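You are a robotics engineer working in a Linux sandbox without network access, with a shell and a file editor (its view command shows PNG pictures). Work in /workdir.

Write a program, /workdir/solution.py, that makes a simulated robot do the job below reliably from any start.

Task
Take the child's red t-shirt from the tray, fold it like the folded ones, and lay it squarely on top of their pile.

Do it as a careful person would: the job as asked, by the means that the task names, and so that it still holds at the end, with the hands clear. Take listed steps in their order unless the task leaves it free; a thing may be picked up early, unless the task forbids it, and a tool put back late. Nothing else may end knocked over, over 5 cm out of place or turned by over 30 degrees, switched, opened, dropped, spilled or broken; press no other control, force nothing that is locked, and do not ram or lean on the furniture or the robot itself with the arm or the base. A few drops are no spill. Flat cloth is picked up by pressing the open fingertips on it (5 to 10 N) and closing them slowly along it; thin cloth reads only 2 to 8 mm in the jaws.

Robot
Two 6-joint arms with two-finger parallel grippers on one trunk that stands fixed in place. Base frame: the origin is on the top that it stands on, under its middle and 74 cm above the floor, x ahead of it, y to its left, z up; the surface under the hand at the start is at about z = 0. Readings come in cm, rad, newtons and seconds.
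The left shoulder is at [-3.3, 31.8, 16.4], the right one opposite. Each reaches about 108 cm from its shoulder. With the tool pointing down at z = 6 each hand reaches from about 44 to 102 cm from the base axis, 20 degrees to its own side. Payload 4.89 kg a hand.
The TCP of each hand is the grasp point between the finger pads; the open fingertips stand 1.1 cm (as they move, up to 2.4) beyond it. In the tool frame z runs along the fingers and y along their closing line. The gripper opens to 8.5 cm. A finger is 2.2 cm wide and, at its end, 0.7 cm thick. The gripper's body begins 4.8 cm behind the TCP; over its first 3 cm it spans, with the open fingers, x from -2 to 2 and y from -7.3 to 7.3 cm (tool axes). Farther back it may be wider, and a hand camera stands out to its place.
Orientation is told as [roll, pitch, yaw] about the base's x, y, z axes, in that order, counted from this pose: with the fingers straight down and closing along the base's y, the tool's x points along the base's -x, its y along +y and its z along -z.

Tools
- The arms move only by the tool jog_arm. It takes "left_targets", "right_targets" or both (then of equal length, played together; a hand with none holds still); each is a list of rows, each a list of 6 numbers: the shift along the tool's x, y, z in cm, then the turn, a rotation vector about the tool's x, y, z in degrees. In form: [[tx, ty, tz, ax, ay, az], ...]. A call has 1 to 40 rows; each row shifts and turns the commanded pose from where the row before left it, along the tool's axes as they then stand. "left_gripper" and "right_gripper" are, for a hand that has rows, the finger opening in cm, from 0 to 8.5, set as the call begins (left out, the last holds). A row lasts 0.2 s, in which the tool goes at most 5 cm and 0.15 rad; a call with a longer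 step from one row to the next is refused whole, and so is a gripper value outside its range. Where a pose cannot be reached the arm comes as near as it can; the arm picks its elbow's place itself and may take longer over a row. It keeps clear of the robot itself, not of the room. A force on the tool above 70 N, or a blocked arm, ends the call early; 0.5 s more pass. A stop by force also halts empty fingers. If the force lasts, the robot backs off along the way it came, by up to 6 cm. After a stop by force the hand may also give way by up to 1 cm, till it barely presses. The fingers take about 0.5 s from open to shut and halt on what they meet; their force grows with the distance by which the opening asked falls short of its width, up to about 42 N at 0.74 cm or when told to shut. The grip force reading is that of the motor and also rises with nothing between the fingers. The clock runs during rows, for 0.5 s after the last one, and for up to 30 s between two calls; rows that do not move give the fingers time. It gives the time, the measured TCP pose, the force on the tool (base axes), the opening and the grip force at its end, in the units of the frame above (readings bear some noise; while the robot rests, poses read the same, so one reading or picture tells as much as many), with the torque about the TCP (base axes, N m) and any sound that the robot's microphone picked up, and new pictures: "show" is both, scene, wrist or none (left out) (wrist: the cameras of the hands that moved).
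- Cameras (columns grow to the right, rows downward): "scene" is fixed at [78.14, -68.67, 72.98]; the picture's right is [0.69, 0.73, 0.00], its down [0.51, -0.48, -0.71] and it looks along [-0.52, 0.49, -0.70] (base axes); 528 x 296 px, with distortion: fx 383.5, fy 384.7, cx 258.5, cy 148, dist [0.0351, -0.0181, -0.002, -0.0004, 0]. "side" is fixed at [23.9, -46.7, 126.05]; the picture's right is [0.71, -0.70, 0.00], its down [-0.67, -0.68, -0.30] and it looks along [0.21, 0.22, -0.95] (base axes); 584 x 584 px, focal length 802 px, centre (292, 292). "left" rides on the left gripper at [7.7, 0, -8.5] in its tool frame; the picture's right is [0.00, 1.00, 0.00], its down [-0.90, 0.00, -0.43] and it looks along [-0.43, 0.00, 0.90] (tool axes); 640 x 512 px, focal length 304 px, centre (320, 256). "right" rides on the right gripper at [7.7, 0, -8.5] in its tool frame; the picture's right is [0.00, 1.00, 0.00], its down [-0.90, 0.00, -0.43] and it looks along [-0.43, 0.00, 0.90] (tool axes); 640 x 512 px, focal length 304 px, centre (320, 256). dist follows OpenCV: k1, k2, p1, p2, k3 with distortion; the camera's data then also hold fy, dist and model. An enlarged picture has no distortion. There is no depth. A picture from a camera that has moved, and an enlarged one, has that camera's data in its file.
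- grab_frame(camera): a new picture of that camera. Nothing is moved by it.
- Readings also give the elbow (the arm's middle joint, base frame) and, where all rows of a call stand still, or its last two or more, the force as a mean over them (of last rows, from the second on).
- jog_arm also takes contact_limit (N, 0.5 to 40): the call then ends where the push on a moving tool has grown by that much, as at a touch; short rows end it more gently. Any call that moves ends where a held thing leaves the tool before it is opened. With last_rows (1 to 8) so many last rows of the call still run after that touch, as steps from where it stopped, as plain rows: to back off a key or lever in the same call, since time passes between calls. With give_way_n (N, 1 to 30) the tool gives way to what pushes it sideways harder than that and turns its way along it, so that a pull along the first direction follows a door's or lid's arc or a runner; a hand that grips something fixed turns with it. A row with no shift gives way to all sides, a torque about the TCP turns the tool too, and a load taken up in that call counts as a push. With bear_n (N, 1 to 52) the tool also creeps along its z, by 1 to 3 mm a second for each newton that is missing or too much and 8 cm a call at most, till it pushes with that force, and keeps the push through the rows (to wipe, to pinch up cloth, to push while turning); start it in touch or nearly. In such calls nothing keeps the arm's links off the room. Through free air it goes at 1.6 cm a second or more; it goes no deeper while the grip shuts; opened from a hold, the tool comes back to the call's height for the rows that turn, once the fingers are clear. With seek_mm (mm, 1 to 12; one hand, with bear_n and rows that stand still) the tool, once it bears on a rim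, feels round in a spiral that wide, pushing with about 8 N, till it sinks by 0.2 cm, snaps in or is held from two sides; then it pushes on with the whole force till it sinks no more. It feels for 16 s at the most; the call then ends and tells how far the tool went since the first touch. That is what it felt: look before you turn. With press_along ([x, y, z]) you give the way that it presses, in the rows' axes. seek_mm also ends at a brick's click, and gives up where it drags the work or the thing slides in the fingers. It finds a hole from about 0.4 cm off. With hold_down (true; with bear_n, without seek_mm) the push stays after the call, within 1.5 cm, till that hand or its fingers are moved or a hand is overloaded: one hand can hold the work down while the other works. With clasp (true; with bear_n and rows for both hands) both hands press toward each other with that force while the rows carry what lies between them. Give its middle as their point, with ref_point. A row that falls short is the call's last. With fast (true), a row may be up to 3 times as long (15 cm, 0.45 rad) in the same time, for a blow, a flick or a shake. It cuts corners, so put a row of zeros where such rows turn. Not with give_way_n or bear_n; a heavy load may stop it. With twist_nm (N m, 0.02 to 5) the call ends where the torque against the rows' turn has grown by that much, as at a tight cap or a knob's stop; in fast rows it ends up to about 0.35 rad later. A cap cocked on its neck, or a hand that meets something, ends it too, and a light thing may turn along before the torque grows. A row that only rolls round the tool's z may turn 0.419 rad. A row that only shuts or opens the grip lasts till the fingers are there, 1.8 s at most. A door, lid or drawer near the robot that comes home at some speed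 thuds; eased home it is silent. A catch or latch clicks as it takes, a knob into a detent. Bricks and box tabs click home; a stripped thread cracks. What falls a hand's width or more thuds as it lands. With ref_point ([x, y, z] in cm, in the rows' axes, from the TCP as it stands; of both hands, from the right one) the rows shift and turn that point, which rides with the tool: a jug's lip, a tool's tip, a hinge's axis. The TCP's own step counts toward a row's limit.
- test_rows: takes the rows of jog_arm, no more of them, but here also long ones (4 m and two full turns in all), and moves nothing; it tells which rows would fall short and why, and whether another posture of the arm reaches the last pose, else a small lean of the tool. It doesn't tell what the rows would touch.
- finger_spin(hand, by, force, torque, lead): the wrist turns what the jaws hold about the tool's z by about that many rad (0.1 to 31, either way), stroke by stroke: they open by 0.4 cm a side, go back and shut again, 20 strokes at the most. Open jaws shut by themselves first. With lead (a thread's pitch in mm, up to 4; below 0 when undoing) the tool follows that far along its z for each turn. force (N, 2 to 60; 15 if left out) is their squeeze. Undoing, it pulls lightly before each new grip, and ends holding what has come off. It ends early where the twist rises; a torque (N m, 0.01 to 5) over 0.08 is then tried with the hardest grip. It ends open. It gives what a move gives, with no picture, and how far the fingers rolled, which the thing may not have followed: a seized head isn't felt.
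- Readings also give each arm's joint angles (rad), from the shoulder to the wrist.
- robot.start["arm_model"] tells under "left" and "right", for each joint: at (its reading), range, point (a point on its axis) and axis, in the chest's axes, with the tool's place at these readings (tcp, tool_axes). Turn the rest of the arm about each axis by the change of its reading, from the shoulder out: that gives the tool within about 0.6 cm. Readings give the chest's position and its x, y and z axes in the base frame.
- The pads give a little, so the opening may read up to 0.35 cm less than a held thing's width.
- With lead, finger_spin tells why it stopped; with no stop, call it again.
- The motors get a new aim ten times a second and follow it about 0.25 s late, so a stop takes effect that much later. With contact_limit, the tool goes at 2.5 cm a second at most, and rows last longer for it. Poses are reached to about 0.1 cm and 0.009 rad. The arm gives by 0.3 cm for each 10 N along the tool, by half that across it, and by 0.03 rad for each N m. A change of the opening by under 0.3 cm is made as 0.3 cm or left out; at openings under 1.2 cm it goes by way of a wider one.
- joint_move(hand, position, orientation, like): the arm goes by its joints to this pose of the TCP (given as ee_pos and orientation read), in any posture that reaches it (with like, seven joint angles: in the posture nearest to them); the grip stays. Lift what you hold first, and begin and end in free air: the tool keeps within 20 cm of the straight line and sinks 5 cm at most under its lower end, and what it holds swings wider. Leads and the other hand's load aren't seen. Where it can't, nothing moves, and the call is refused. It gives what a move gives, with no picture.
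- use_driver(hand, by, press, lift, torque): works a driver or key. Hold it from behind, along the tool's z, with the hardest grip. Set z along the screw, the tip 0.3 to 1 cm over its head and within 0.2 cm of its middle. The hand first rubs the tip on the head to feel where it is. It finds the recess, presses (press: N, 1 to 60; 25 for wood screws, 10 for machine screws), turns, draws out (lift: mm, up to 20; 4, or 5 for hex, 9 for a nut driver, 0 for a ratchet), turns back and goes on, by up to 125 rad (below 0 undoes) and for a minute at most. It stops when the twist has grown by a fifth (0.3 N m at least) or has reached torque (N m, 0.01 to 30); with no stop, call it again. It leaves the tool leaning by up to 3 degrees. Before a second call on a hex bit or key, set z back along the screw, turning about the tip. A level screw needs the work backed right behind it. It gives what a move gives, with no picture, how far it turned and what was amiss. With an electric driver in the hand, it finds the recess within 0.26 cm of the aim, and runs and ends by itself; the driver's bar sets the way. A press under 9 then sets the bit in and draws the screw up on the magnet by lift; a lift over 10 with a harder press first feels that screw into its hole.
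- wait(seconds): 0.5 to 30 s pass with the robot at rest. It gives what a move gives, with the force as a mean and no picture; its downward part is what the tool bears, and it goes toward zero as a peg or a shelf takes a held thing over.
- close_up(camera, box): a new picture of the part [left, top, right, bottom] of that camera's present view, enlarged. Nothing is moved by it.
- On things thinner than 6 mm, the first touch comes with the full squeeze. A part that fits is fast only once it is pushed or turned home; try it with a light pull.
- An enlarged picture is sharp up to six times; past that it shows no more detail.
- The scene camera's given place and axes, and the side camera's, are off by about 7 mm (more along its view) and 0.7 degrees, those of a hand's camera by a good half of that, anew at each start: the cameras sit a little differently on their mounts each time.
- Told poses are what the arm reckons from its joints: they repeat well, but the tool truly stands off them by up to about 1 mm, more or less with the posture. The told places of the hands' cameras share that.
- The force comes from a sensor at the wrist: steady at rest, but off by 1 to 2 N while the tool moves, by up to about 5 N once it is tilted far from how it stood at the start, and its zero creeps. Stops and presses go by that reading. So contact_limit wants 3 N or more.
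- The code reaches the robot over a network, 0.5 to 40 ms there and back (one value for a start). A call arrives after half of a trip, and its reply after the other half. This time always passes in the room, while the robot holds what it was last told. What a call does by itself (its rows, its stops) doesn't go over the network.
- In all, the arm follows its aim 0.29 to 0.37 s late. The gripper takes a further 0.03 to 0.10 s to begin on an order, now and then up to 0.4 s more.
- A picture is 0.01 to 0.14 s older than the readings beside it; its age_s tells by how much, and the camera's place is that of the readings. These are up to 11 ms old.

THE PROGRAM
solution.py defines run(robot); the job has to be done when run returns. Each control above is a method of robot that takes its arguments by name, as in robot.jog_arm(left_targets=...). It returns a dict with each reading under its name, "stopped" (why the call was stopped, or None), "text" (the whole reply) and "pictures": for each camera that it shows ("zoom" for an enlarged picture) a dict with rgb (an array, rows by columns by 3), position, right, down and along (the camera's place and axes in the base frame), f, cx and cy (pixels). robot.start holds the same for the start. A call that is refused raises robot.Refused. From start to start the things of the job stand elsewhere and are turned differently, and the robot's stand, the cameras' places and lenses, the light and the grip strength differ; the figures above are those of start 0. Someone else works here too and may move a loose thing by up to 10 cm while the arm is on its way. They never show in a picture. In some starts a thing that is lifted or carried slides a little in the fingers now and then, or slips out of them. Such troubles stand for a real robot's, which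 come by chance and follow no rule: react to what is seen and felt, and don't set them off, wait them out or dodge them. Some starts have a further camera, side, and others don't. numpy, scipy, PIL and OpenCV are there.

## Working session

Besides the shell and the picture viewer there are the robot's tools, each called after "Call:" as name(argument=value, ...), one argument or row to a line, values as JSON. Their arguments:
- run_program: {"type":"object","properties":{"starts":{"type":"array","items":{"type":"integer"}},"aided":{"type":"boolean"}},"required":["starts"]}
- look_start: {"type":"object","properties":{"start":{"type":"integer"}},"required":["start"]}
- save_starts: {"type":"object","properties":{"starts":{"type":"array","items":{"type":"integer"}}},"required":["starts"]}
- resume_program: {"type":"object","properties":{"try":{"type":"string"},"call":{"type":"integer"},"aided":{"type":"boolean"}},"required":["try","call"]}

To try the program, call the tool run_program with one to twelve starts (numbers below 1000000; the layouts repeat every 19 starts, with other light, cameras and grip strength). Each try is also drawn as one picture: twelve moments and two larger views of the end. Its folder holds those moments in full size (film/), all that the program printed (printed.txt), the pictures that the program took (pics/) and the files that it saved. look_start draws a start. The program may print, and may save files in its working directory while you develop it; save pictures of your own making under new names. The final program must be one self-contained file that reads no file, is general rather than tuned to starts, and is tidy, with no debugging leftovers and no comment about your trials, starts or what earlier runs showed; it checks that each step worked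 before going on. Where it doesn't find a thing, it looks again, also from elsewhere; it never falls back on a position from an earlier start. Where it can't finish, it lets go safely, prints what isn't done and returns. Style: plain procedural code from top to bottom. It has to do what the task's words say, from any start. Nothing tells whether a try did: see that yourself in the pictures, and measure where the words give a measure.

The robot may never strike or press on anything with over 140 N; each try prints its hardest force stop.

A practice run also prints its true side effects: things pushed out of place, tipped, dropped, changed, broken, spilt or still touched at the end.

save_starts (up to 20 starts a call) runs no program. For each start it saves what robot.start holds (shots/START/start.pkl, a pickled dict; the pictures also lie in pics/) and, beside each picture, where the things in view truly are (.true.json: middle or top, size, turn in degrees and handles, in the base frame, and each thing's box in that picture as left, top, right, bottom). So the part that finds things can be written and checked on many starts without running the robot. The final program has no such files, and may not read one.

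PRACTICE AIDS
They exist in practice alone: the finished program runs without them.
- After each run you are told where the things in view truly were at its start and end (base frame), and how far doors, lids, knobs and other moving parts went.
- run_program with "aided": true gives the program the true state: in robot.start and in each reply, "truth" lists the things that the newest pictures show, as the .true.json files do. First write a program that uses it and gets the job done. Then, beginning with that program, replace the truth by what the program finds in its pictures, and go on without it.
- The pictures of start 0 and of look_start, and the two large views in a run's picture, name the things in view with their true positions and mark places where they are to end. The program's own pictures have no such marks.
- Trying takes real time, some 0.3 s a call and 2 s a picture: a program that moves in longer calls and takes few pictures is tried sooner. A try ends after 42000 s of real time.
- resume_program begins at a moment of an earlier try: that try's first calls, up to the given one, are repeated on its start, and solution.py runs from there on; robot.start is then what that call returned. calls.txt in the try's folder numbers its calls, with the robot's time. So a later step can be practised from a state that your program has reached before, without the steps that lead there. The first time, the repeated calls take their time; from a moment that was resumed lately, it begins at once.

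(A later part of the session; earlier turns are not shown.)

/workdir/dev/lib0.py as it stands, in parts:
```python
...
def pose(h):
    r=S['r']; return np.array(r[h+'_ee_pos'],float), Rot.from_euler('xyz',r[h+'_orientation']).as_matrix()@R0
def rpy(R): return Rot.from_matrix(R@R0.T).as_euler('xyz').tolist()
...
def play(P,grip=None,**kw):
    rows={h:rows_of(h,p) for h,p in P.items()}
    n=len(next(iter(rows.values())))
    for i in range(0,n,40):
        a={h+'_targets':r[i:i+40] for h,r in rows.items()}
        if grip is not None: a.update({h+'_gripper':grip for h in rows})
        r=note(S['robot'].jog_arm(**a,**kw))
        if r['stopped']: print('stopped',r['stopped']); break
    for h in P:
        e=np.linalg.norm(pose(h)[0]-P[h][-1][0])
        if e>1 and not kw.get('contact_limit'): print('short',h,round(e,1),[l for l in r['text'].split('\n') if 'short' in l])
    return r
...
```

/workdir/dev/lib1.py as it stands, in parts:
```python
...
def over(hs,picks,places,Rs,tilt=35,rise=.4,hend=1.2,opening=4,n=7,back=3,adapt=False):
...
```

View /tmp/m.png

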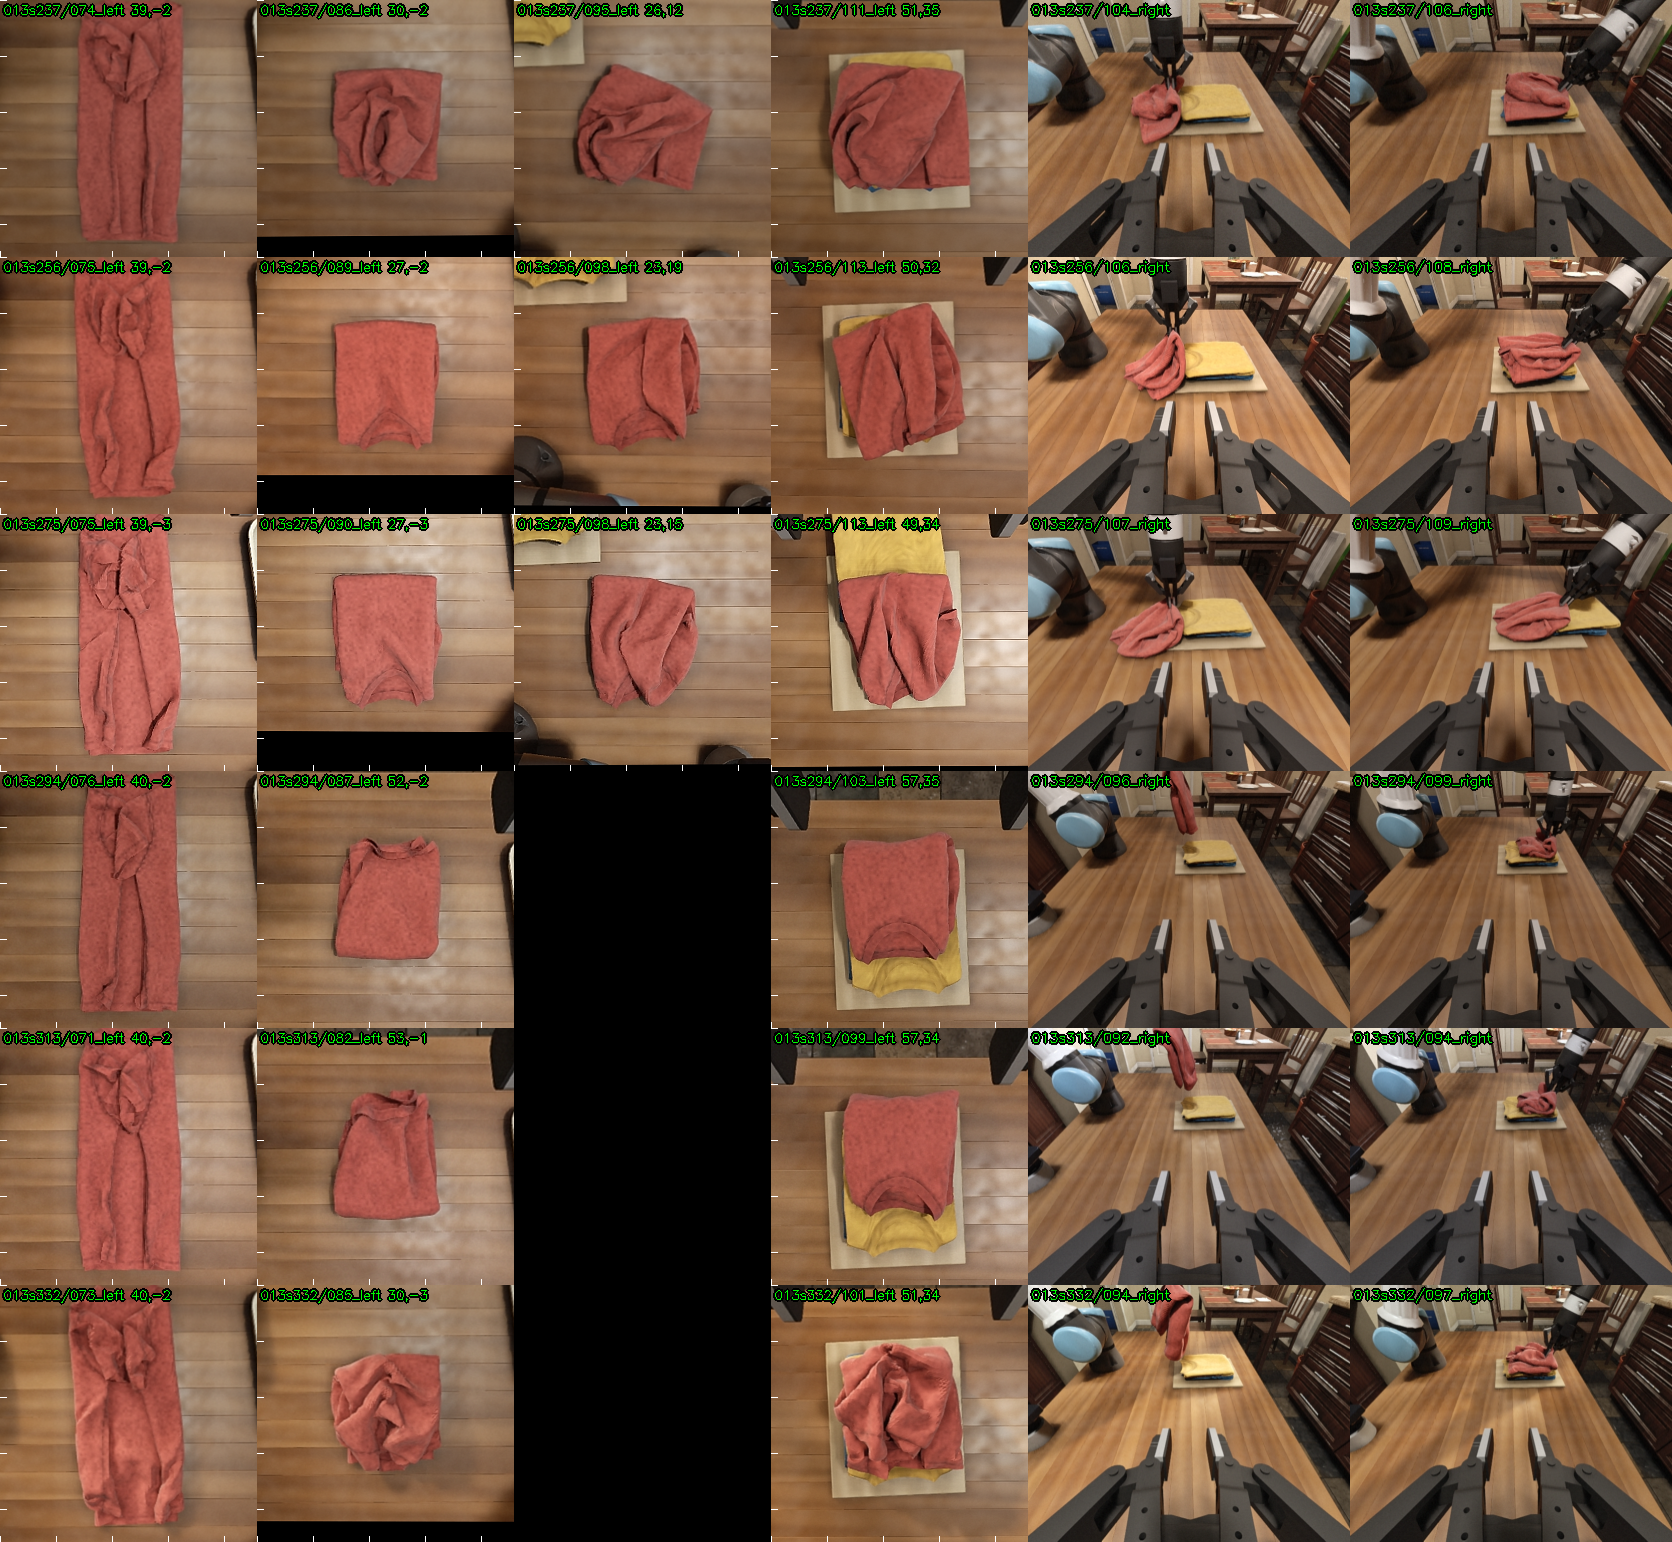

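```bash
cd /workdir
cat > dev/p1_arms.py <<'EOF'
"""Take the red t-shirt from its tray, fold it and lay it on the pile of folded ones.

The shirt is shaken out by its sleeves and laid flat on its face by its hem, with both hands. One
hand then folds the sides in and the hem up, and turns the bundle over onto the pile. All places
come from the hands' cameras. Lengths are in cm; angles are in rad unless they are called degrees.
"""
import itertools

import cv2
import numpy as np
from scipy import ndimage
from scipy.spatial import cKDTree
from scipy.spatial.transform import Rotation

HANDS = ("left", "right")
OTHER = {"left": "right", "right": "left"}
UP = np.array([0.0, 0.0, 1.0])

# The robot: two mirrored six-joint arms and the camera mast between them.
MIRROR = {"left": -1, "right": 1}
SHOULDER = {"left": np.array([6.0, 42.0, 16.4]), "right": np.array([6.0, -42.0, 16.4])}
UPPER_ARM, FOREARM, WRIST_OFFSET, WRIST, TOOL = 42.5, 39.2, 13.35, 10.0, 24.2
JOINT_LOW = np.array([-2.967, -1.658, 0.035, -1.152, 0.3, -3.054])
JOINT_HIGH = np.array([2.967, 1.955, 2.862, 4.765, 2.84, 3.054])
MAST = (np.array([[0.3, 0.0, 8.0], [0.0, 0.0, 0.0]]), np.array([[-17.0, 0.0, 82.0], [0.0, 0.0, 5.0]]),
        np.array([1.8, 5.4]))
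LINK_RADII = np.array([7.6, 6.0, 5.0, 6.1, 4.3, 4.6, 4.1, 4.0, 1.8, 2.4, 1.2])
KEEP_OFF = 2.6
TOOL_DOWN = np.diag([-1.0, 1.0, -1.0])
FINGERTIP = 2.4
CAMERA_PLACE = np.array([7.7, 0.0, -8.5])
CAMERA_AXES = np.array([[0.0, 1.0, 0.0], [-0.903, 0.0, -0.429], [-0.429, 0.0, 0.903]])
CLEAR_ROWS = 290
WIDE_OPEN = 8.5
TUCKED = np.array([0.0, -0.62, 2.0, 1.38, np.pi / 2, 0.0])
PARKED = np.array([-1.9, -0.3, 1.85, 1.55, np.pi / 2, 0.0])

# What is known at the moment: the robot, its last readings and what it has seen.
world = {}


class Setback(Exception):
    """A step did not work out."""


# ---------------------------------------------------------------- geometry

def unit(vector):
    return vector / np.linalg.norm(vector, axis=-1, keepdims=True)


def length(vector):
    return np.linalg.norm(vector, axis=-1)


def dot(a, b):
    return np.einsum("...i,...i->...", a, b)


def wrap(angle):
    return (angle + np.pi) % (2 * np.pi) - np.pi


def heading(vector):
    return np.arctan2(vector[..., 1], vector[..., 0])


def direction(angle):
    return np.stack([np.cos(angle), np.sin(angle)], -1)


def leftward(vector):
    return np.stack([-vector[..., 1], vector[..., 0]], -1)


def raised(xy, z):
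    xy = np.asarray(xy, float)
    return np.concatenate([xy, np.broadcast_to(np.asarray(z, float)[..., None], xy.shape[:-1] + (1,))], -1)


def subdivide(rows, counts):
    """The rows, with the step to each next one cut into so many equal parts."""
    parts = [np.linspace(a, b, int(n) + 1)[1:] for a, b, n in zip(rows, rows[1:], counts)]
    return np.concatenate([np.asarray(rows)[:1]] + parts)


def pick(capsules, index):
    starts, ends, radii = capsules
    return starts[..., index, :], ends[..., index, :], radii[index]


def gap(first, second):
    """The least distance between two sets of capsules (starts, ends, radii)."""
    u, v = (first[1] - first[0])[..., :, None, :], (second[1] - second[0])[..., None, :, :]
    w = first[0][..., :, None, :] - second[0][..., None, :, :]
    uu, vv, uv, uw, vw = dot(u, u), dot(v, v), dot(u, v), dot(u, w), dot(v, w)
    s = np.clip((uv * vw - vv * uw) / np.maximum(uu * vv - uv * uv, 1e-9), 0, 1)
    t = np.clip((uv * s + vw) / vv, 0, 1)
    s = np.clip((uv * t - uw) / uu, 0, 1)
    squared = dot(w, w) + s * (s * uu + 2 * uw) + t * (t * vv - 2 * vw) - 2 * s * t * uv
    return (np.sqrt(np.maximum(squared, 0)) - first[2][:, None] - second[2]).min((-1, -2))


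# ---------------------------------------------------------------- the arms

def arm_plane(hand, pan):
    """The level directions along the arm and toward the side on which its wrist is set off."""
    out = raised(direction(MIRROR[hand] * pan), 0)
    return out, MIRROR[hand] * np.cross(UP, out)


def skeleton(hand, q):
    """The elbow, the wrist's points, the TCP, the tool's axes and the arm's side at joint angles q."""
    out, side = arm_plane(hand, q[..., 0])
    lift, bend, pitch, swing, spin = (q[..., i, None] for i in range(1, 6))
    elbow = SHOULDER[hand] + UPPER_ARM * (np.sin(lift) * out + np.cos(lift) * UP)
    wrist = elbow + FOREARM * (np.sin(lift + bend) * out + np.cos(lift + bend) * UP)
    droop = lift + bend - pitch
    link = np.cos(droop) * out - np.sin(droop) * UP
    z = np.cos(swing) * side - np.sin(swing) * (np.cos(droop) * UP + np.sin(droop) * out)
    x = -np.cos(spin) * link - MIRROR[hand] * np.sin(spin) * np.cross(z, link)
    knee = wrist + WRIST_OFFSET * side
    root = knee + WRIST * link
    return elbow, wrist, knee, root, root + TOOL * z, np.stack([x, np.cross(z, x), z], -1), side


def tool_pose(hand, q):
    return skeleton(hand, q)[4:6]


def joints_for(hand, tcp, axes):
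    """The joint angles for a pose of the tool; NaN where it is out of reach."""
    x, z = axes[..., 0], axes[..., 2]
    root = tcp - TOOL * z - SHOULDER[hand]
    with np.errstate(invalid="ignore", divide="ignore"):
        pan = wrap(MIRROR[hand] * heading(root) - np.arcsin(WRIST_OFFSET / length(root[..., :2])))
        out, side = arm_plane(hand, pan)
        droop = np.arctan2(-dot(z, out), -z[..., 2])
        link = np.cos(droop)[..., None] * out - np.sin(droop)[..., None] * UP
        reach, rise = dot(root - WRIST * link, out), (root - WRIST * link)[..., 2]
        bend = np.arccos((reach ** 2 + rise ** 2 - UPPER_ARM ** 2 - FOREARM ** 2) / (2 * UPPER_ARM * FOREARM))
        lift = np.arctan2(reach, rise) - np.arctan2(FOREARM * np.sin(bend), UPPER_ARM + FOREARM * np.cos(bend))
        spin = MIRROR[hand] * np.arctan2(-dot(np.cross(z, link), x), -dot(link, x))
        pitch = wrap(lift + bend - droop - 1.8) + 1.8
        return np.stack([pan, lift, bend, pitch, np.arccos(dot(z, side)), spin], -1)


def links(hand, q):
    """The arm as capsules: foot, shoulder, upper arm, elbow, forearm, wrist (3), camera, knuckles, tips."""
    elbow, wrist, knee, root, tcp, axes, side = skeleton(hand, q)
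    x, y, z = np.moveaxis(axes, -1, 0)
    shoulder = np.broadcast_to(SHOULDER[hand], tcp.shape)
    ends = [(shoulder * [1, 1, 0], shoulder + UP), (shoulder, shoulder + 14.1 * side),
            (shoulder + 13.9 * side, elbow + 13.9 * side), (elbow + 15.7 * side, elbow - side),
            (elbow + 0.7 * side, wrist + 0.7 * side), (wrist - 1.6 * side, knee),
            (knee + 0.24 * (knee - root), root), (root - 2.1 * z, tcp - 9 * z),
            (tcp - 12 * z + 4 * x, tcp - 10.5 * z + 8.2 * x),
            (tcp - 6.5 * z - 3.8 * y, tcp - 6.5 * z + 3.8 * y), (tcp - 3 * y, tcp + 3 * y)]
    return np.stack([a for a, _ in ends], -2), np.stack([b for _, b in ends], -2), LINK_RADII


def clearance(hand, q, other_q=None):
    """How far the arm is from its limits, the table, the robot's body and the other arm."""
    arm = links(hand, q)
    moving, wrist = pick(arm, slice(2, None)), pick(arm, slice(5, None))
    lowest = np.minimum(arm[0], arm[1])[..., 2] - LINK_RADII
    room = [gap(wrist, pick(arm, slice(0, 3))) - KEEP_OFF, gap(moving, MAST) - KEEP_OFF,
            lowest[..., 2:9].min(-1) - 4.5, lowest[..., 9] - 1,
            40 * (np.minimum(q - JOINT_LOW, JOINT_HIGH - q).min(-1) - 0.02), 20 * (q[..., 2] - 0.22)]
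    if other_q is not None:
        room.append(gap(moving, links(OTHER[hand], other_q)) - KEEP_OFF)
    return np.nan_to_num(np.min(room, 0), nan=-99)


def crowding(room):
    """What it costs to have so little clearance."""
    return 0.5 * np.clip(3 - room, 0, None) ** 2 + 1000 * (room < 0)


def leaning(closing, side, ahead, twist):
    """Tool axes for jaws that close along a heading, leant across and along that line, then twisted."""
    angles = np.stack(np.broadcast_arrays(side, ahead, closing + twist - np.pi / 2), -1)
    turn = Rotation.from_euler("yxz", angles.reshape(-1, 3)).as_matrix()
    return turn.reshape(angles.shape[:-1] + (3, 3)) @ TOOL_DOWN


def pose(hand):
    reading = world["reading"]
    turn = Rotation.from_euler("xyz", reading[hand + "_orientation"]).as_matrix()
    return np.array(reading[hand + "_ee_pos"], float), turn @ TOOL_DOWN


def joints(hand):
    return np.delete(world["reading"][hand + "_joint angles"], 2)


def jog(rows, grip=None, **options):
    """One call of jog_arm with rows for each hand that is named."""
    for hand, targets in rows.items():
        options[hand + "_targets"] = np.asarray(targets, float).tolist()
        if grip is not None:
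            options[hand + "_gripper"] = float(grip)
    world["reading"] = world["robot"].jog_arm(**options)
    return world["reading"]["stopped"]


def stay(hands, rows, grip=None, **options):
    return jog({hand: np.zeros((rows, 6)) for hand in hands}, grip, **options)


def follow(paths, step=4.5, grip=None, **options):
    """Move the hands together through their lists of poses. Tells whether a touch ended the move."""
    paths = {hand: [pose(hand)] + list(path) for hand, path in paths.items()}
    rows = {hand: [] for hand in paths}
    for leg in range(len(next(iter(paths.values()))) - 1):
        moves = {}
        for hand, path in paths.items():
            (start, axes), (end, end_axes) = path[leg:leg + 2]
            moves[hand] = end - start, axes, Rotation.from_matrix(axes.T @ end_axes).as_rotvec()
        count = int(max(max(length(shift) / step, length(turn) / 0.145) for shift, _, turn in moves.values())) + 1
        for (hand, (shift, axes, turn)), k in itertools.product(moves.items(), range(count)):
            axes = axes @ Rotation.from_rotvec(turn * k / count).as_matrix()
            rows[hand].append(np.r_[axes.T @ shift, np.degrees(turn)] / count)
    for first in range(0, len(next(iter(rows.values()))), 40):
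        stopped = jog({hand: part[first:first + 40] for hand, part in rows.items()}, grip, **options)
        if stopped and "contact_limit" in options:
            return True
        if stopped or "out of reach" in world["reading"]["text"]:
            break
    for hand, path in paths.items():
        if length(pose(hand)[0] - path[-1][0]) > 1.5:
            raise Setback(f"the {hand} hand did not get where it was to go ({stopped or 'out of reach'})")
    return False


def follow_joints(paths, step=4.5, grip=None, **options):
    return follow({hand: zip(*tool_pose(hand, q)) for hand, q in paths.items()}, step, grip, **options)


def free_route(hand, goal):
    """Joint angles along a clear way to the goal, direct or by way of the tucked arm; else None."""
    start, other = joints(hand), joints(OTHER[hand])
    floor = min(tool_pose(hand, np.array([start, goal]))[0][:, 2].min() - 1.5, 20)
    needed = min(clearance(hand, np.array([start, goal]), other).min() - 0.2, 1.0)
    tucked = np.array([TUCKED + q * [1, 0, 0, 0, 0, 1] for q in (start, goal)])
    shares, best = np.linspace(0, 1, 6), None
    ways = [[start, start + a * (tucked[0] - start), goal + b * (tucked[1] - goal), goal]
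            for a, b in itertools.product(shares, shares)]
    scatter = np.random.default_rng(0).normal(size=(150, 2, 6)) * [0.4, 0.15, 0.2, 0.3, 0.3, 0.4]
    for batch in (ways, [[start, *(tucked + shift), goal] for shift in scatter]):
        for way in map(np.array, batch):
            steps = np.abs(np.diff(way, axis=0)).max(1)
            if best is None or steps.sum() < best[0]:
                route = subdivide(way, np.ceil(steps / 0.05))
                if clearance(hand, route, other).min() >= needed and tool_pose(hand, route)[0][:, 2].min() >= floor:
                    best = steps.sum(), route
        if best:
            return best[1]
    return None


def even_rows(hand, route):
    """The route thinned out to poses that are one full row apart."""
    fine = subdivide(route, np.full(len(route) - 1, 4))
    tcp, axes = tool_pose(hand, fine)
    turns = Rotation.from_matrix(np.swapaxes(axes[:-1], 1, 2) @ axes[1:]).magnitude()
    effort = np.r_[0, np.cumsum(np.maximum(length(np.diff(tcp, axis=0)) / 4.3, turns / 0.138) + 1e-6)]
    marks = np.linspace(0, effort[-1], int(effort[-1]) + 2)[1:]
    return np.stack([np.interp(marks, effort, angle) for angle in fine.T], -1)


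def travel(hand, goal, grip=WIDE_OPEN):
    """Take an empty hand to these joint angles, parking the other arm if it is in the way."""
    if np.abs(joints(hand) - goal).max() < 0.01:
        return
    route = free_route(hand, goal)
    if route is None and not np.allclose(goal, PARKED):
        travel(OTHER[hand], PARKED)
        route = free_route(hand, goal)
    if route is None:
        raise Setback(f"the {hand} arm has no clear way")
    follow_joints({hand: even_rows(hand, route)}, grip=grip)
EOF
cat > /tmp/t.py <<'EOF'
import sys,pickle,time; sys.path.insert(0,'/workdir/dev')
from p1_arms import *
import kin
for s in range(19):
    r=pickle.load(open(f'/workdir/shots/{s}/start.pkl','rb')); world['reading']=r
    for h in HANDS:
        q=joints(h); p,R=pose(h); P,Q=tool_pose(h,q); e=np.abs(joints_for(h,p,R)-q).max()
        if s<2: print(s,h,np.round(P-p,2),np.abs(Q-R).max().round(4),e.round(4),clearance(h,q,joints(OTHER[h])).round(1),p)
        t=time.time(); ro=free_route(h,PARKED)
        if ro is None: print('no route',s,h)
print(time.time()-t)
for q in (TUCKED,PARKED): print(tool_pose('right',q)[0].round(1),clearance('right',q), skeleton('right',q)[0].round(1))
qs=np.tile(TUCKED,(60,1)); qs[:,0]=np.linspace(-2.9,2.9,60); print(clearance('right',qs).round(1))
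print(leaning(np.pi/2,0.,0.,0.).round(2), leaning(0.,0.,.3,0.)[:,2].round(2), leaning(0.,.3,0.,0.)[:,2].round(2))
EOF
python /tmp/t.py
```

```text
0 left [0.03 0.05 0.02] 0.0002 0.001 6.9 [38.45 -5.63 35.21]
0 right [-0.05 -0.04 -0.06] 0.0021 0.0014 6.9 [ 44.61 -54.46  32.97]
1 left [0.   0.04 0.02] 0.0002 0.0007 6.9 [47.38 -3.17 28.57]
1 right [-0.06 -0.05  0.04] 0.001 0.003 6.9 [ 41.14 -45.76  34.  ]
0.0027055740356445312
[ 29.8 -28.6  34.2] 6.899999999999999 [-18.7 -42.   51. ]
[  6.8 -81.   33.6] 6.899999999999999 [ 10.1 -30.1  57. ]
[1.9 5.8 6.9 6.9 6.9 6.9 6.9 6.9 6.9 6.9 6.9 6.9 6.9 6.9 6.9 6.9 6.9 6.9
 6.9 6.9 6.9 6.4 5.3 5.  5.5 6.7 6.9 6.9 6.9 6.9 6.9 6.9 6.9 6.9 6.9 6.9
 6.9 6.9 6.9 6.9 6.9 6.9 6.9 6.9 6.9 6.9 6.9 6.9 6.9 6.9 6.9 6.9 6.9 6.9
 6.9 6.9 6.9 6.9 5.8 1.9]
[[-1.  0.  0.]
 [ 0.  1.  0.]
 [ 0.  0. -1.]] [ 0.3   0.   -0.96] [-0.    0.3  -0.96]
```

```bash
cd /workdir; ls; ls dev runs; cat dev/p1_arms.py
```

```text
dev
pics
runs
shots
solution.py
start0
dev:
__pycache__
counter
kin.py
lib0.py
lib1.py
mont.py
ortho.py
p1_arms.py
plan_view.py

runs:
002_start0
002_start2
003_start2
004_start0
005_start11
005_start13
005_start14
005_start16
005_start18
005_start2
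005_start3
005_start5
005_start6
005_start7
005_start8
006_start2
006_start28
006_start47
006_start66
006_start85
006_start9
007_start2
007_start21
007_start59
007_start78
008_start104
008_start28
008_start47
008_start66
008_start85
008_start9
009_start104
009_start28
009_start47
009_start66
009_start85
009_start9
010_start28
011_start66
012_start123
012_start142
012_start161
012_start180
012_start199
012_start218
013_start237
013_start256
013_start275
013_start294
013_start313
013_start332
"""Take the red t-shirt from its tray, fold it and lay it on the pile of folded ones.

The shirt is shaken out by its sleeves and laid flat on its face by its hem, with both hands. One
hand then folds the sides in and the hem up, and turns the bundle over onto the pile. All places
come from the hands' cameras. Lengths are in cm; angles are in rad unless they are called degrees.
"""
import itertools

import cv2
import numpy as np
from scipy import ndimage
from scipy.spatial import cKDTree
from scipy.spatial.transform import Rotation

HANDS = ("left", "right")
OTHER = {"left": "right", "right": "left"}
UP = np.array([0.0, 0.0, 1.0])

# The robot: two mirrored six-joint arms and the camera mast between them.
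MIRROR = {"left": -1, "right": 1}
SHOULDER = {"left": np.array([6.0, 42.0, 16.4]), "right": np.array([6.0, -42.0, 16.4])}
UPPER_ARM, FOREARM, WRIST_OFFSET, WRIST, TOOL = 42.5, 39.2, 13.35, 10.0, 24.2
JOINT_LOW = np.array([-2.967, -1.658, 0.035, -1.152, 0.3, -3.054])
JOINT_HIGH = np.array([2.967, 1.955, 2.862, 4.765, 2.84, 3.054])
MAST = (np.array([[0.3, 0.0, 8.0], [0.0, 0.0, 0.0]]), np.array([[-17.0, 0.0, 82.0], [0.0, 0.0, 5.0]]),
        np.array([1.8, 5.4]))
LINK_RADII = np.array([7.6, 6.0, 5.0, 6.1, 4.3, 4.6, 4.1, 4.0, 1.8, 2.4, 1.2])
KEEP_OFF = 2.6
TOOL_DOWN = np.diag([-1.0, 1.0, -1.0])
FINGERTIP = 2.4
CAMERA_PLACE = np.array([7.7, 0.0, -8.5])
CAMERA_AXES = np.array([[0.0, 1.0, 0.0], [-0.903, 0.0, -0.429], [-0.429, 0.0, 0.903]])
CLEAR_ROWS = 290
WIDE_OPEN = 8.5
TUCKED = np.array([0.0, -0.62, 2.0, 1.38, np.pi / 2, 0.0])
PARKED = np.array([-1.9, -0.3, 1.85, 1.55, np.pi / 2, 0.0])

# What is known at the moment: the robot, its last readings and what it has seen.
world = {}


class Setback(Exception):
    """A step did not work out."""


# ---------------------------------------------------------------- geometry

def unit(vector):
    return vector / np.linalg.norm(vector, axis=-1, keepdims=True)


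def length(vector):
    return np.linalg.norm(vector, axis=-1)


def dot(a, b):
    return np.einsum("...i,...i->...", a, b)


def wrap(angle):
    return (angle + np.pi) % (2 * np.pi) - np.pi


def heading(vector):
    return np.arctan2(vector[..., 1], vector[..., 0])


def direction(angle):
    return np.stack([np.cos(angle), np.sin(angle)], -1)


def leftward(vector):
    return np.stack([-vector[..., 1], vector[..., 0]], -1)


def raised(xy, z):
    xy = np.asarray(xy, float)
    return np.concatenate([xy, np.broadcast_to(np.asarray(z, float)[..., None], xy.shape[:-1] + (1,))], -1)


def subdivide(rows, counts):
    """The rows, with the step to each next one cut into so many equal parts."""
    parts = [np.linspace(a, b, int(n) + 1)[1:] for a, b, n in zip(rows, rows[1:], counts)]
    return np.concatenate([np.asarray(rows)[:1]] + parts)


def pick(capsules, index):
    starts, ends, radii = capsules
    return starts[..., index, :], ends[..., index, :], radii[index]


def gap(first, second):
    """The least distance between two sets of capsules (starts, ends, radii)."""
    u, v = (first[1] - first[0])[..., :, None, :], (second[1] - second[0])[..., None, :, :]
    w = first[0][..., :, None, :] - second[0][..., None, :, :]
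    uu, vv, uv, uw, vw = dot(u, u), dot(v, v), dot(u, v), dot(u, w), dot(v, w)
    s = np.clip((uv * vw - vv * uw) / np.maximum(uu * vv - uv * uv, 1e-9), 0, 1)
    t = np.clip((uv * s + vw) / vv, 0, 1)
    s = np.clip((uv * t - uw) / uu, 0, 1)
    squared = dot(w, w) + s * (s * uu + 2 * uw) + t * (t * vv - 2 * vw) - 2 * s * t * uv
    return (np.sqrt(np.maximum(squared, 0)) - first[2][:, None] - second[2]).min((-1, -2))


# ---------------------------------------------------------------- the arms

def arm_plane(hand, pan):
    """The level directions along the arm and toward the side on which its wrist is set off."""
    out = raised(direction(MIRROR[hand] * pan), 0)
    return out, MIRROR[hand] * np.cross(UP, out)


def skeleton(hand, q):
    """The elbow, the wrist's points, the TCP, the tool's axes and the arm's side at joint angles q."""
    out, side = arm_plane(hand, q[..., 0])
    lift, bend, pitch, swing, spin = (q[..., i, None] for i in range(1, 6))
    elbow = SHOULDER[hand] + UPPER_ARM * (np.sin(lift) * out + np.cos(lift) * UP)
    wrist = elbow + FOREARM * (np.sin(lift + bend) * out + np.cos(lift + bend) * UP)
    droop = lift + bend - pitch
    link = np.cos(droop) * out - np.sin(droop) * UP
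    z = np.cos(swing) * side - np.sin(swing) * (np.cos(droop) * UP + np.sin(droop) * out)
    x = -np.cos(spin) * link - MIRROR[hand] * np.sin(spin) * np.cross(z, link)
    knee = wrist + WRIST_OFFSET * side
    root = knee + WRIST * link
    return elbow, wrist, knee, root, root + TOOL * z, np.stack([x, np.cross(z, x), z], -1), side


def tool_pose(hand, q):
    return skeleton(hand, q)[4:6]


def joints_for(hand, tcp, axes):
    """The joint angles for a pose of the tool; NaN where it is out of reach."""
    x, z = axes[..., 0], axes[..., 2]
    root = tcp - TOOL * z - SHOULDER[hand]
    with np.errstate(invalid="ignore", divide="ignore"):
        pan = wrap(MIRROR[hand] * heading(root) - np.arcsin(WRIST_OFFSET / length(root[..., :2])))
        out, side = arm_plane(hand, pan)
        droop = np.arctan2(-dot(z, out), -z[..., 2])
        link = np.cos(droop)[..., None] * out - np.sin(droop)[..., None] * UP
        reach, rise = dot(root - WRIST * link, out), (root - WRIST * link)[..., 2]
        bend = np.arccos((reach ** 2 + rise ** 2 - UPPER_ARM ** 2 - FOREARM ** 2) / (2 * UPPER_ARM * FOREARM))
        lift = np.arctan2(reach, rise) - np.arctan2(FOREARM * np.sin(bend), UPPER_ARM + FOREARM * np.cos(bend))
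        spin = MIRROR[hand] * np.arctan2(-dot(np.cross(z, link), x), -dot(link, x))
        pitch = wrap(lift + bend - droop - 1.8) + 1.8
        return np.stack([pan, lift, bend, pitch, np.arccos(dot(z, side)), spin], -1)


def links(hand, q):
    """The arm as capsules: foot, shoulder, upper arm, elbow, forearm, wrist (3), camera, knuckles, tips."""
    elbow, wrist, knee, root, tcp, axes, side = skeleton(hand, q)
    x, y, z = np.moveaxis(axes, -1, 0)
    shoulder = np.broadcast_to(SHOULDER[hand], tcp.shape)
    ends = [(shoulder * [1, 1, 0], shoulder + UP), (shoulder, shoulder + 14.1 * side),
            (shoulder + 13.9 * side, elbow + 13.9 * side), (elbow + 15.7 * side, elbow - side),
            (elbow + 0.7 * side, wrist + 0.7 * side), (wrist - 1.6 * side, knee),
            (knee + 0.24 * (knee - root), root), (root - 2.1 * z, tcp - 9 * z),
            (tcp - 12 * z + 4 * x, tcp - 10.5 * z + 8.2 * x),
            (tcp - 6.5 * z - 3.8 * y, tcp - 6.5 * z + 3.8 * y), (tcp - 3 * y, tcp + 3 * y)]
    return np.stack([a for a, _ in ends], -2), np.stack([b for _, b in ends], -2), LINK_RADII


def clearance(hand, q, other_q=None):
    """How far the arm is from its limits, the table, the robot's body and the other arm."""
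    arm = links(hand, q)
    moving, wrist = pick(arm, slice(2, None)), pick(arm, slice(5, None))
    lowest = np.minimum(arm[0], arm[1])[..., 2] - LINK_RADII
    room = [gap(wrist, pick(arm, slice(0, 3))) - KEEP_OFF, gap(moving, MAST) - KEEP_OFF,
            lowest[..., 2:9].min(-1) - 4.5, lowest[..., 9] - 1,
            40 * (np.minimum(q - JOINT_LOW, JOINT_HIGH - q).min(-1) - 0.02), 20 * (q[..., 2] - 0.22)]
    if other_q is not None:
        room.append(gap(moving, links(OTHER[hand], other_q)) - KEEP_OFF)
    return np.nan_to_num(np.min(room, 0), nan=-99)


def crowding(room):
    """What it costs to have so little clearance."""
    return 0.5 * np.clip(3 - room, 0, None) ** 2 + 1000 * (room < 0)


def leaning(closing, side, ahead, twist):
    """Tool axes for jaws that close along a heading, leant across and along that line, then twisted."""
    angles = np.stack(np.broadcast_arrays(side, ahead, closing + twist - np.pi / 2), -1)
    turn = Rotation.from_euler("yxz", angles.reshape(-1, 3)).as_matrix()
    return turn.reshape(angles.shape[:-1] + (3, 3)) @ TOOL_DOWN


def pose(hand):
    reading = world["reading"]
    turn = Rotation.from_euler("xyz", reading[hand + "_orientation"]).as_matrix()
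    return np.array(reading[hand + "_ee_pos"], float), turn @ TOOL_DOWN


def joints(hand):
    return np.delete(world["reading"][hand + "_joint angles"], 2)


def jog(rows, grip=None, **options):
    """One call of jog_arm with rows for each hand that is named."""
    for hand, targets in rows.items():
        options[hand + "_targets"] = np.asarray(targets, float).tolist()
        if grip is not None:
            options[hand + "_gripper"] = float(grip)
    world["reading"] = world["robot"].jog_arm(**options)
    return world["reading"]["stopped"]


def stay(hands, rows, grip=None, **options):
    return jog({hand: np.zeros((rows, 6)) for hand in hands}, grip, **options)


def follow(paths, step=4.5, grip=None, **options):
    """Move the hands together through their lists of poses. Tells whether a touch ended the move."""
    paths = {hand: [pose(hand)] + list(path) for hand, path in paths.items()}
    rows = {hand: [] for hand in paths}
    for leg in range(len(next(iter(paths.values()))) - 1):
        moves = {}
        for hand, path in paths.items():
            (start, axes), (end, end_axes) = path[leg:leg + 2]
            moves[hand] = end - start, axes, Rotation.from_matrix(axes.T @ end_axes).as_rotvec()
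        count = int(max(max(length(shift) / step, length(turn) / 0.145) for shift, _, turn in moves.values())) + 1
        for (hand, (shift, axes, turn)), k in itertools.product(moves.items(), range(count)):
            axes = axes @ Rotation.from_rotvec(turn * k / count).as_matrix()
            rows[hand].append(np.r_[axes.T @ shift, np.degrees(turn)] / count)
    for first in range(0, len(next(iter(rows.values()))), 40):
        stopped = jog({hand: part[first:first + 40] for hand, part in rows.items()}, grip, **options)
        if stopped and "contact_limit" in options:
            return True
        if stopped or "out of reach" in world["reading"]["text"]:
            break
    for hand, path in paths.items():
        if length(pose(hand)[0] - path[-1][0]) > 1.5:
            raise Setback(f"the {hand} hand did not get where it was to go ({stopped or 'out of reach'})")
    return False


def follow_joints(paths, step=4.5, grip=None, **options):
    return follow({hand: zip(*tool_pose(hand, q)) for hand, q in paths.items()}, step, grip, **options)


def free_route(hand, goal):
    """Joint angles along a clear way to the goal, direct or by way of the tucked arm; else None."""
    start, other = joints(hand), joints(OTHER[hand])
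    floor = min(tool_pose(hand, np.array([start, goal]))[0][:, 2].min() - 1.5, 20)
    needed = min(clearance(hand, np.array([start, goal]), other).min() - 0.2, 1.0)
    tucked = np.array([TUCKED + q * [1, 0, 0, 0, 0, 1] for q in (start, goal)])
    shares, best = np.linspace(0, 1, 6), None
    ways = [[start, start + a * (tucked[0] - start), goal + b * (tucked[1] - goal), goal]
            for a, b in itertools.product(shares, shares)]
    scatter = np.random.default_rng(0).normal(size=(150, 2, 6)) * [0.4, 0.15, 0.2, 0.3, 0.3, 0.4]
    for batch in (ways, [[start, *(tucked + shift), goal] for shift in scatter]):
        for way in map(np.array, batch):
            steps = np.abs(np.diff(way, axis=0)).max(1)
            if best is None or steps.sum() < best[0]:
                route = subdivide(way, np.ceil(steps / 0.05))
                if clearance(hand, route, other).min() >= needed and tool_pose(hand, route)[0][:, 2].min() >= floor:
                    best = steps.sum(), route
        if best:
            return best[1]
    return None


def even_rows(hand, route):
    """The route thinned out to poses that are one full row apart."""
    fine = subdivide(route, np.full(len(route) - 1, 4))
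    tcp, axes = tool_pose(hand, fine)
    turns = Rotation.from_matrix(np.swapaxes(axes[:-1], 1, 2) @ axes[1:]).magnitude()
    effort = np.r_[0, np.cumsum(np.maximum(length(np.diff(tcp, axis=0)) / 4.3, turns / 0.138) + 1e-6)]
    marks = np.linspace(0, effort[-1], int(effort[-1]) + 2)[1:]
    return np.stack([np.interp(marks, effort, angle) for angle in fine.T], -1)


def travel(hand, goal, grip=WIDE_OPEN):
    """Take an empty hand to these joint angles, parking the other arm if it is in the way."""
    if np.abs(joints(hand) - goal).max() < 0.01:
        return
    route = free_route(hand, goal)
    if route is None and not np.allclose(goal, PARKED):
        travel(OTHER[hand], PARKED)
        route = free_route(hand, goal)
    if route is None:
        raise Setback(f"the {hand} arm has no clear way")
    follow_joints({hand: even_rows(hand, route)}, grip=grip)
```

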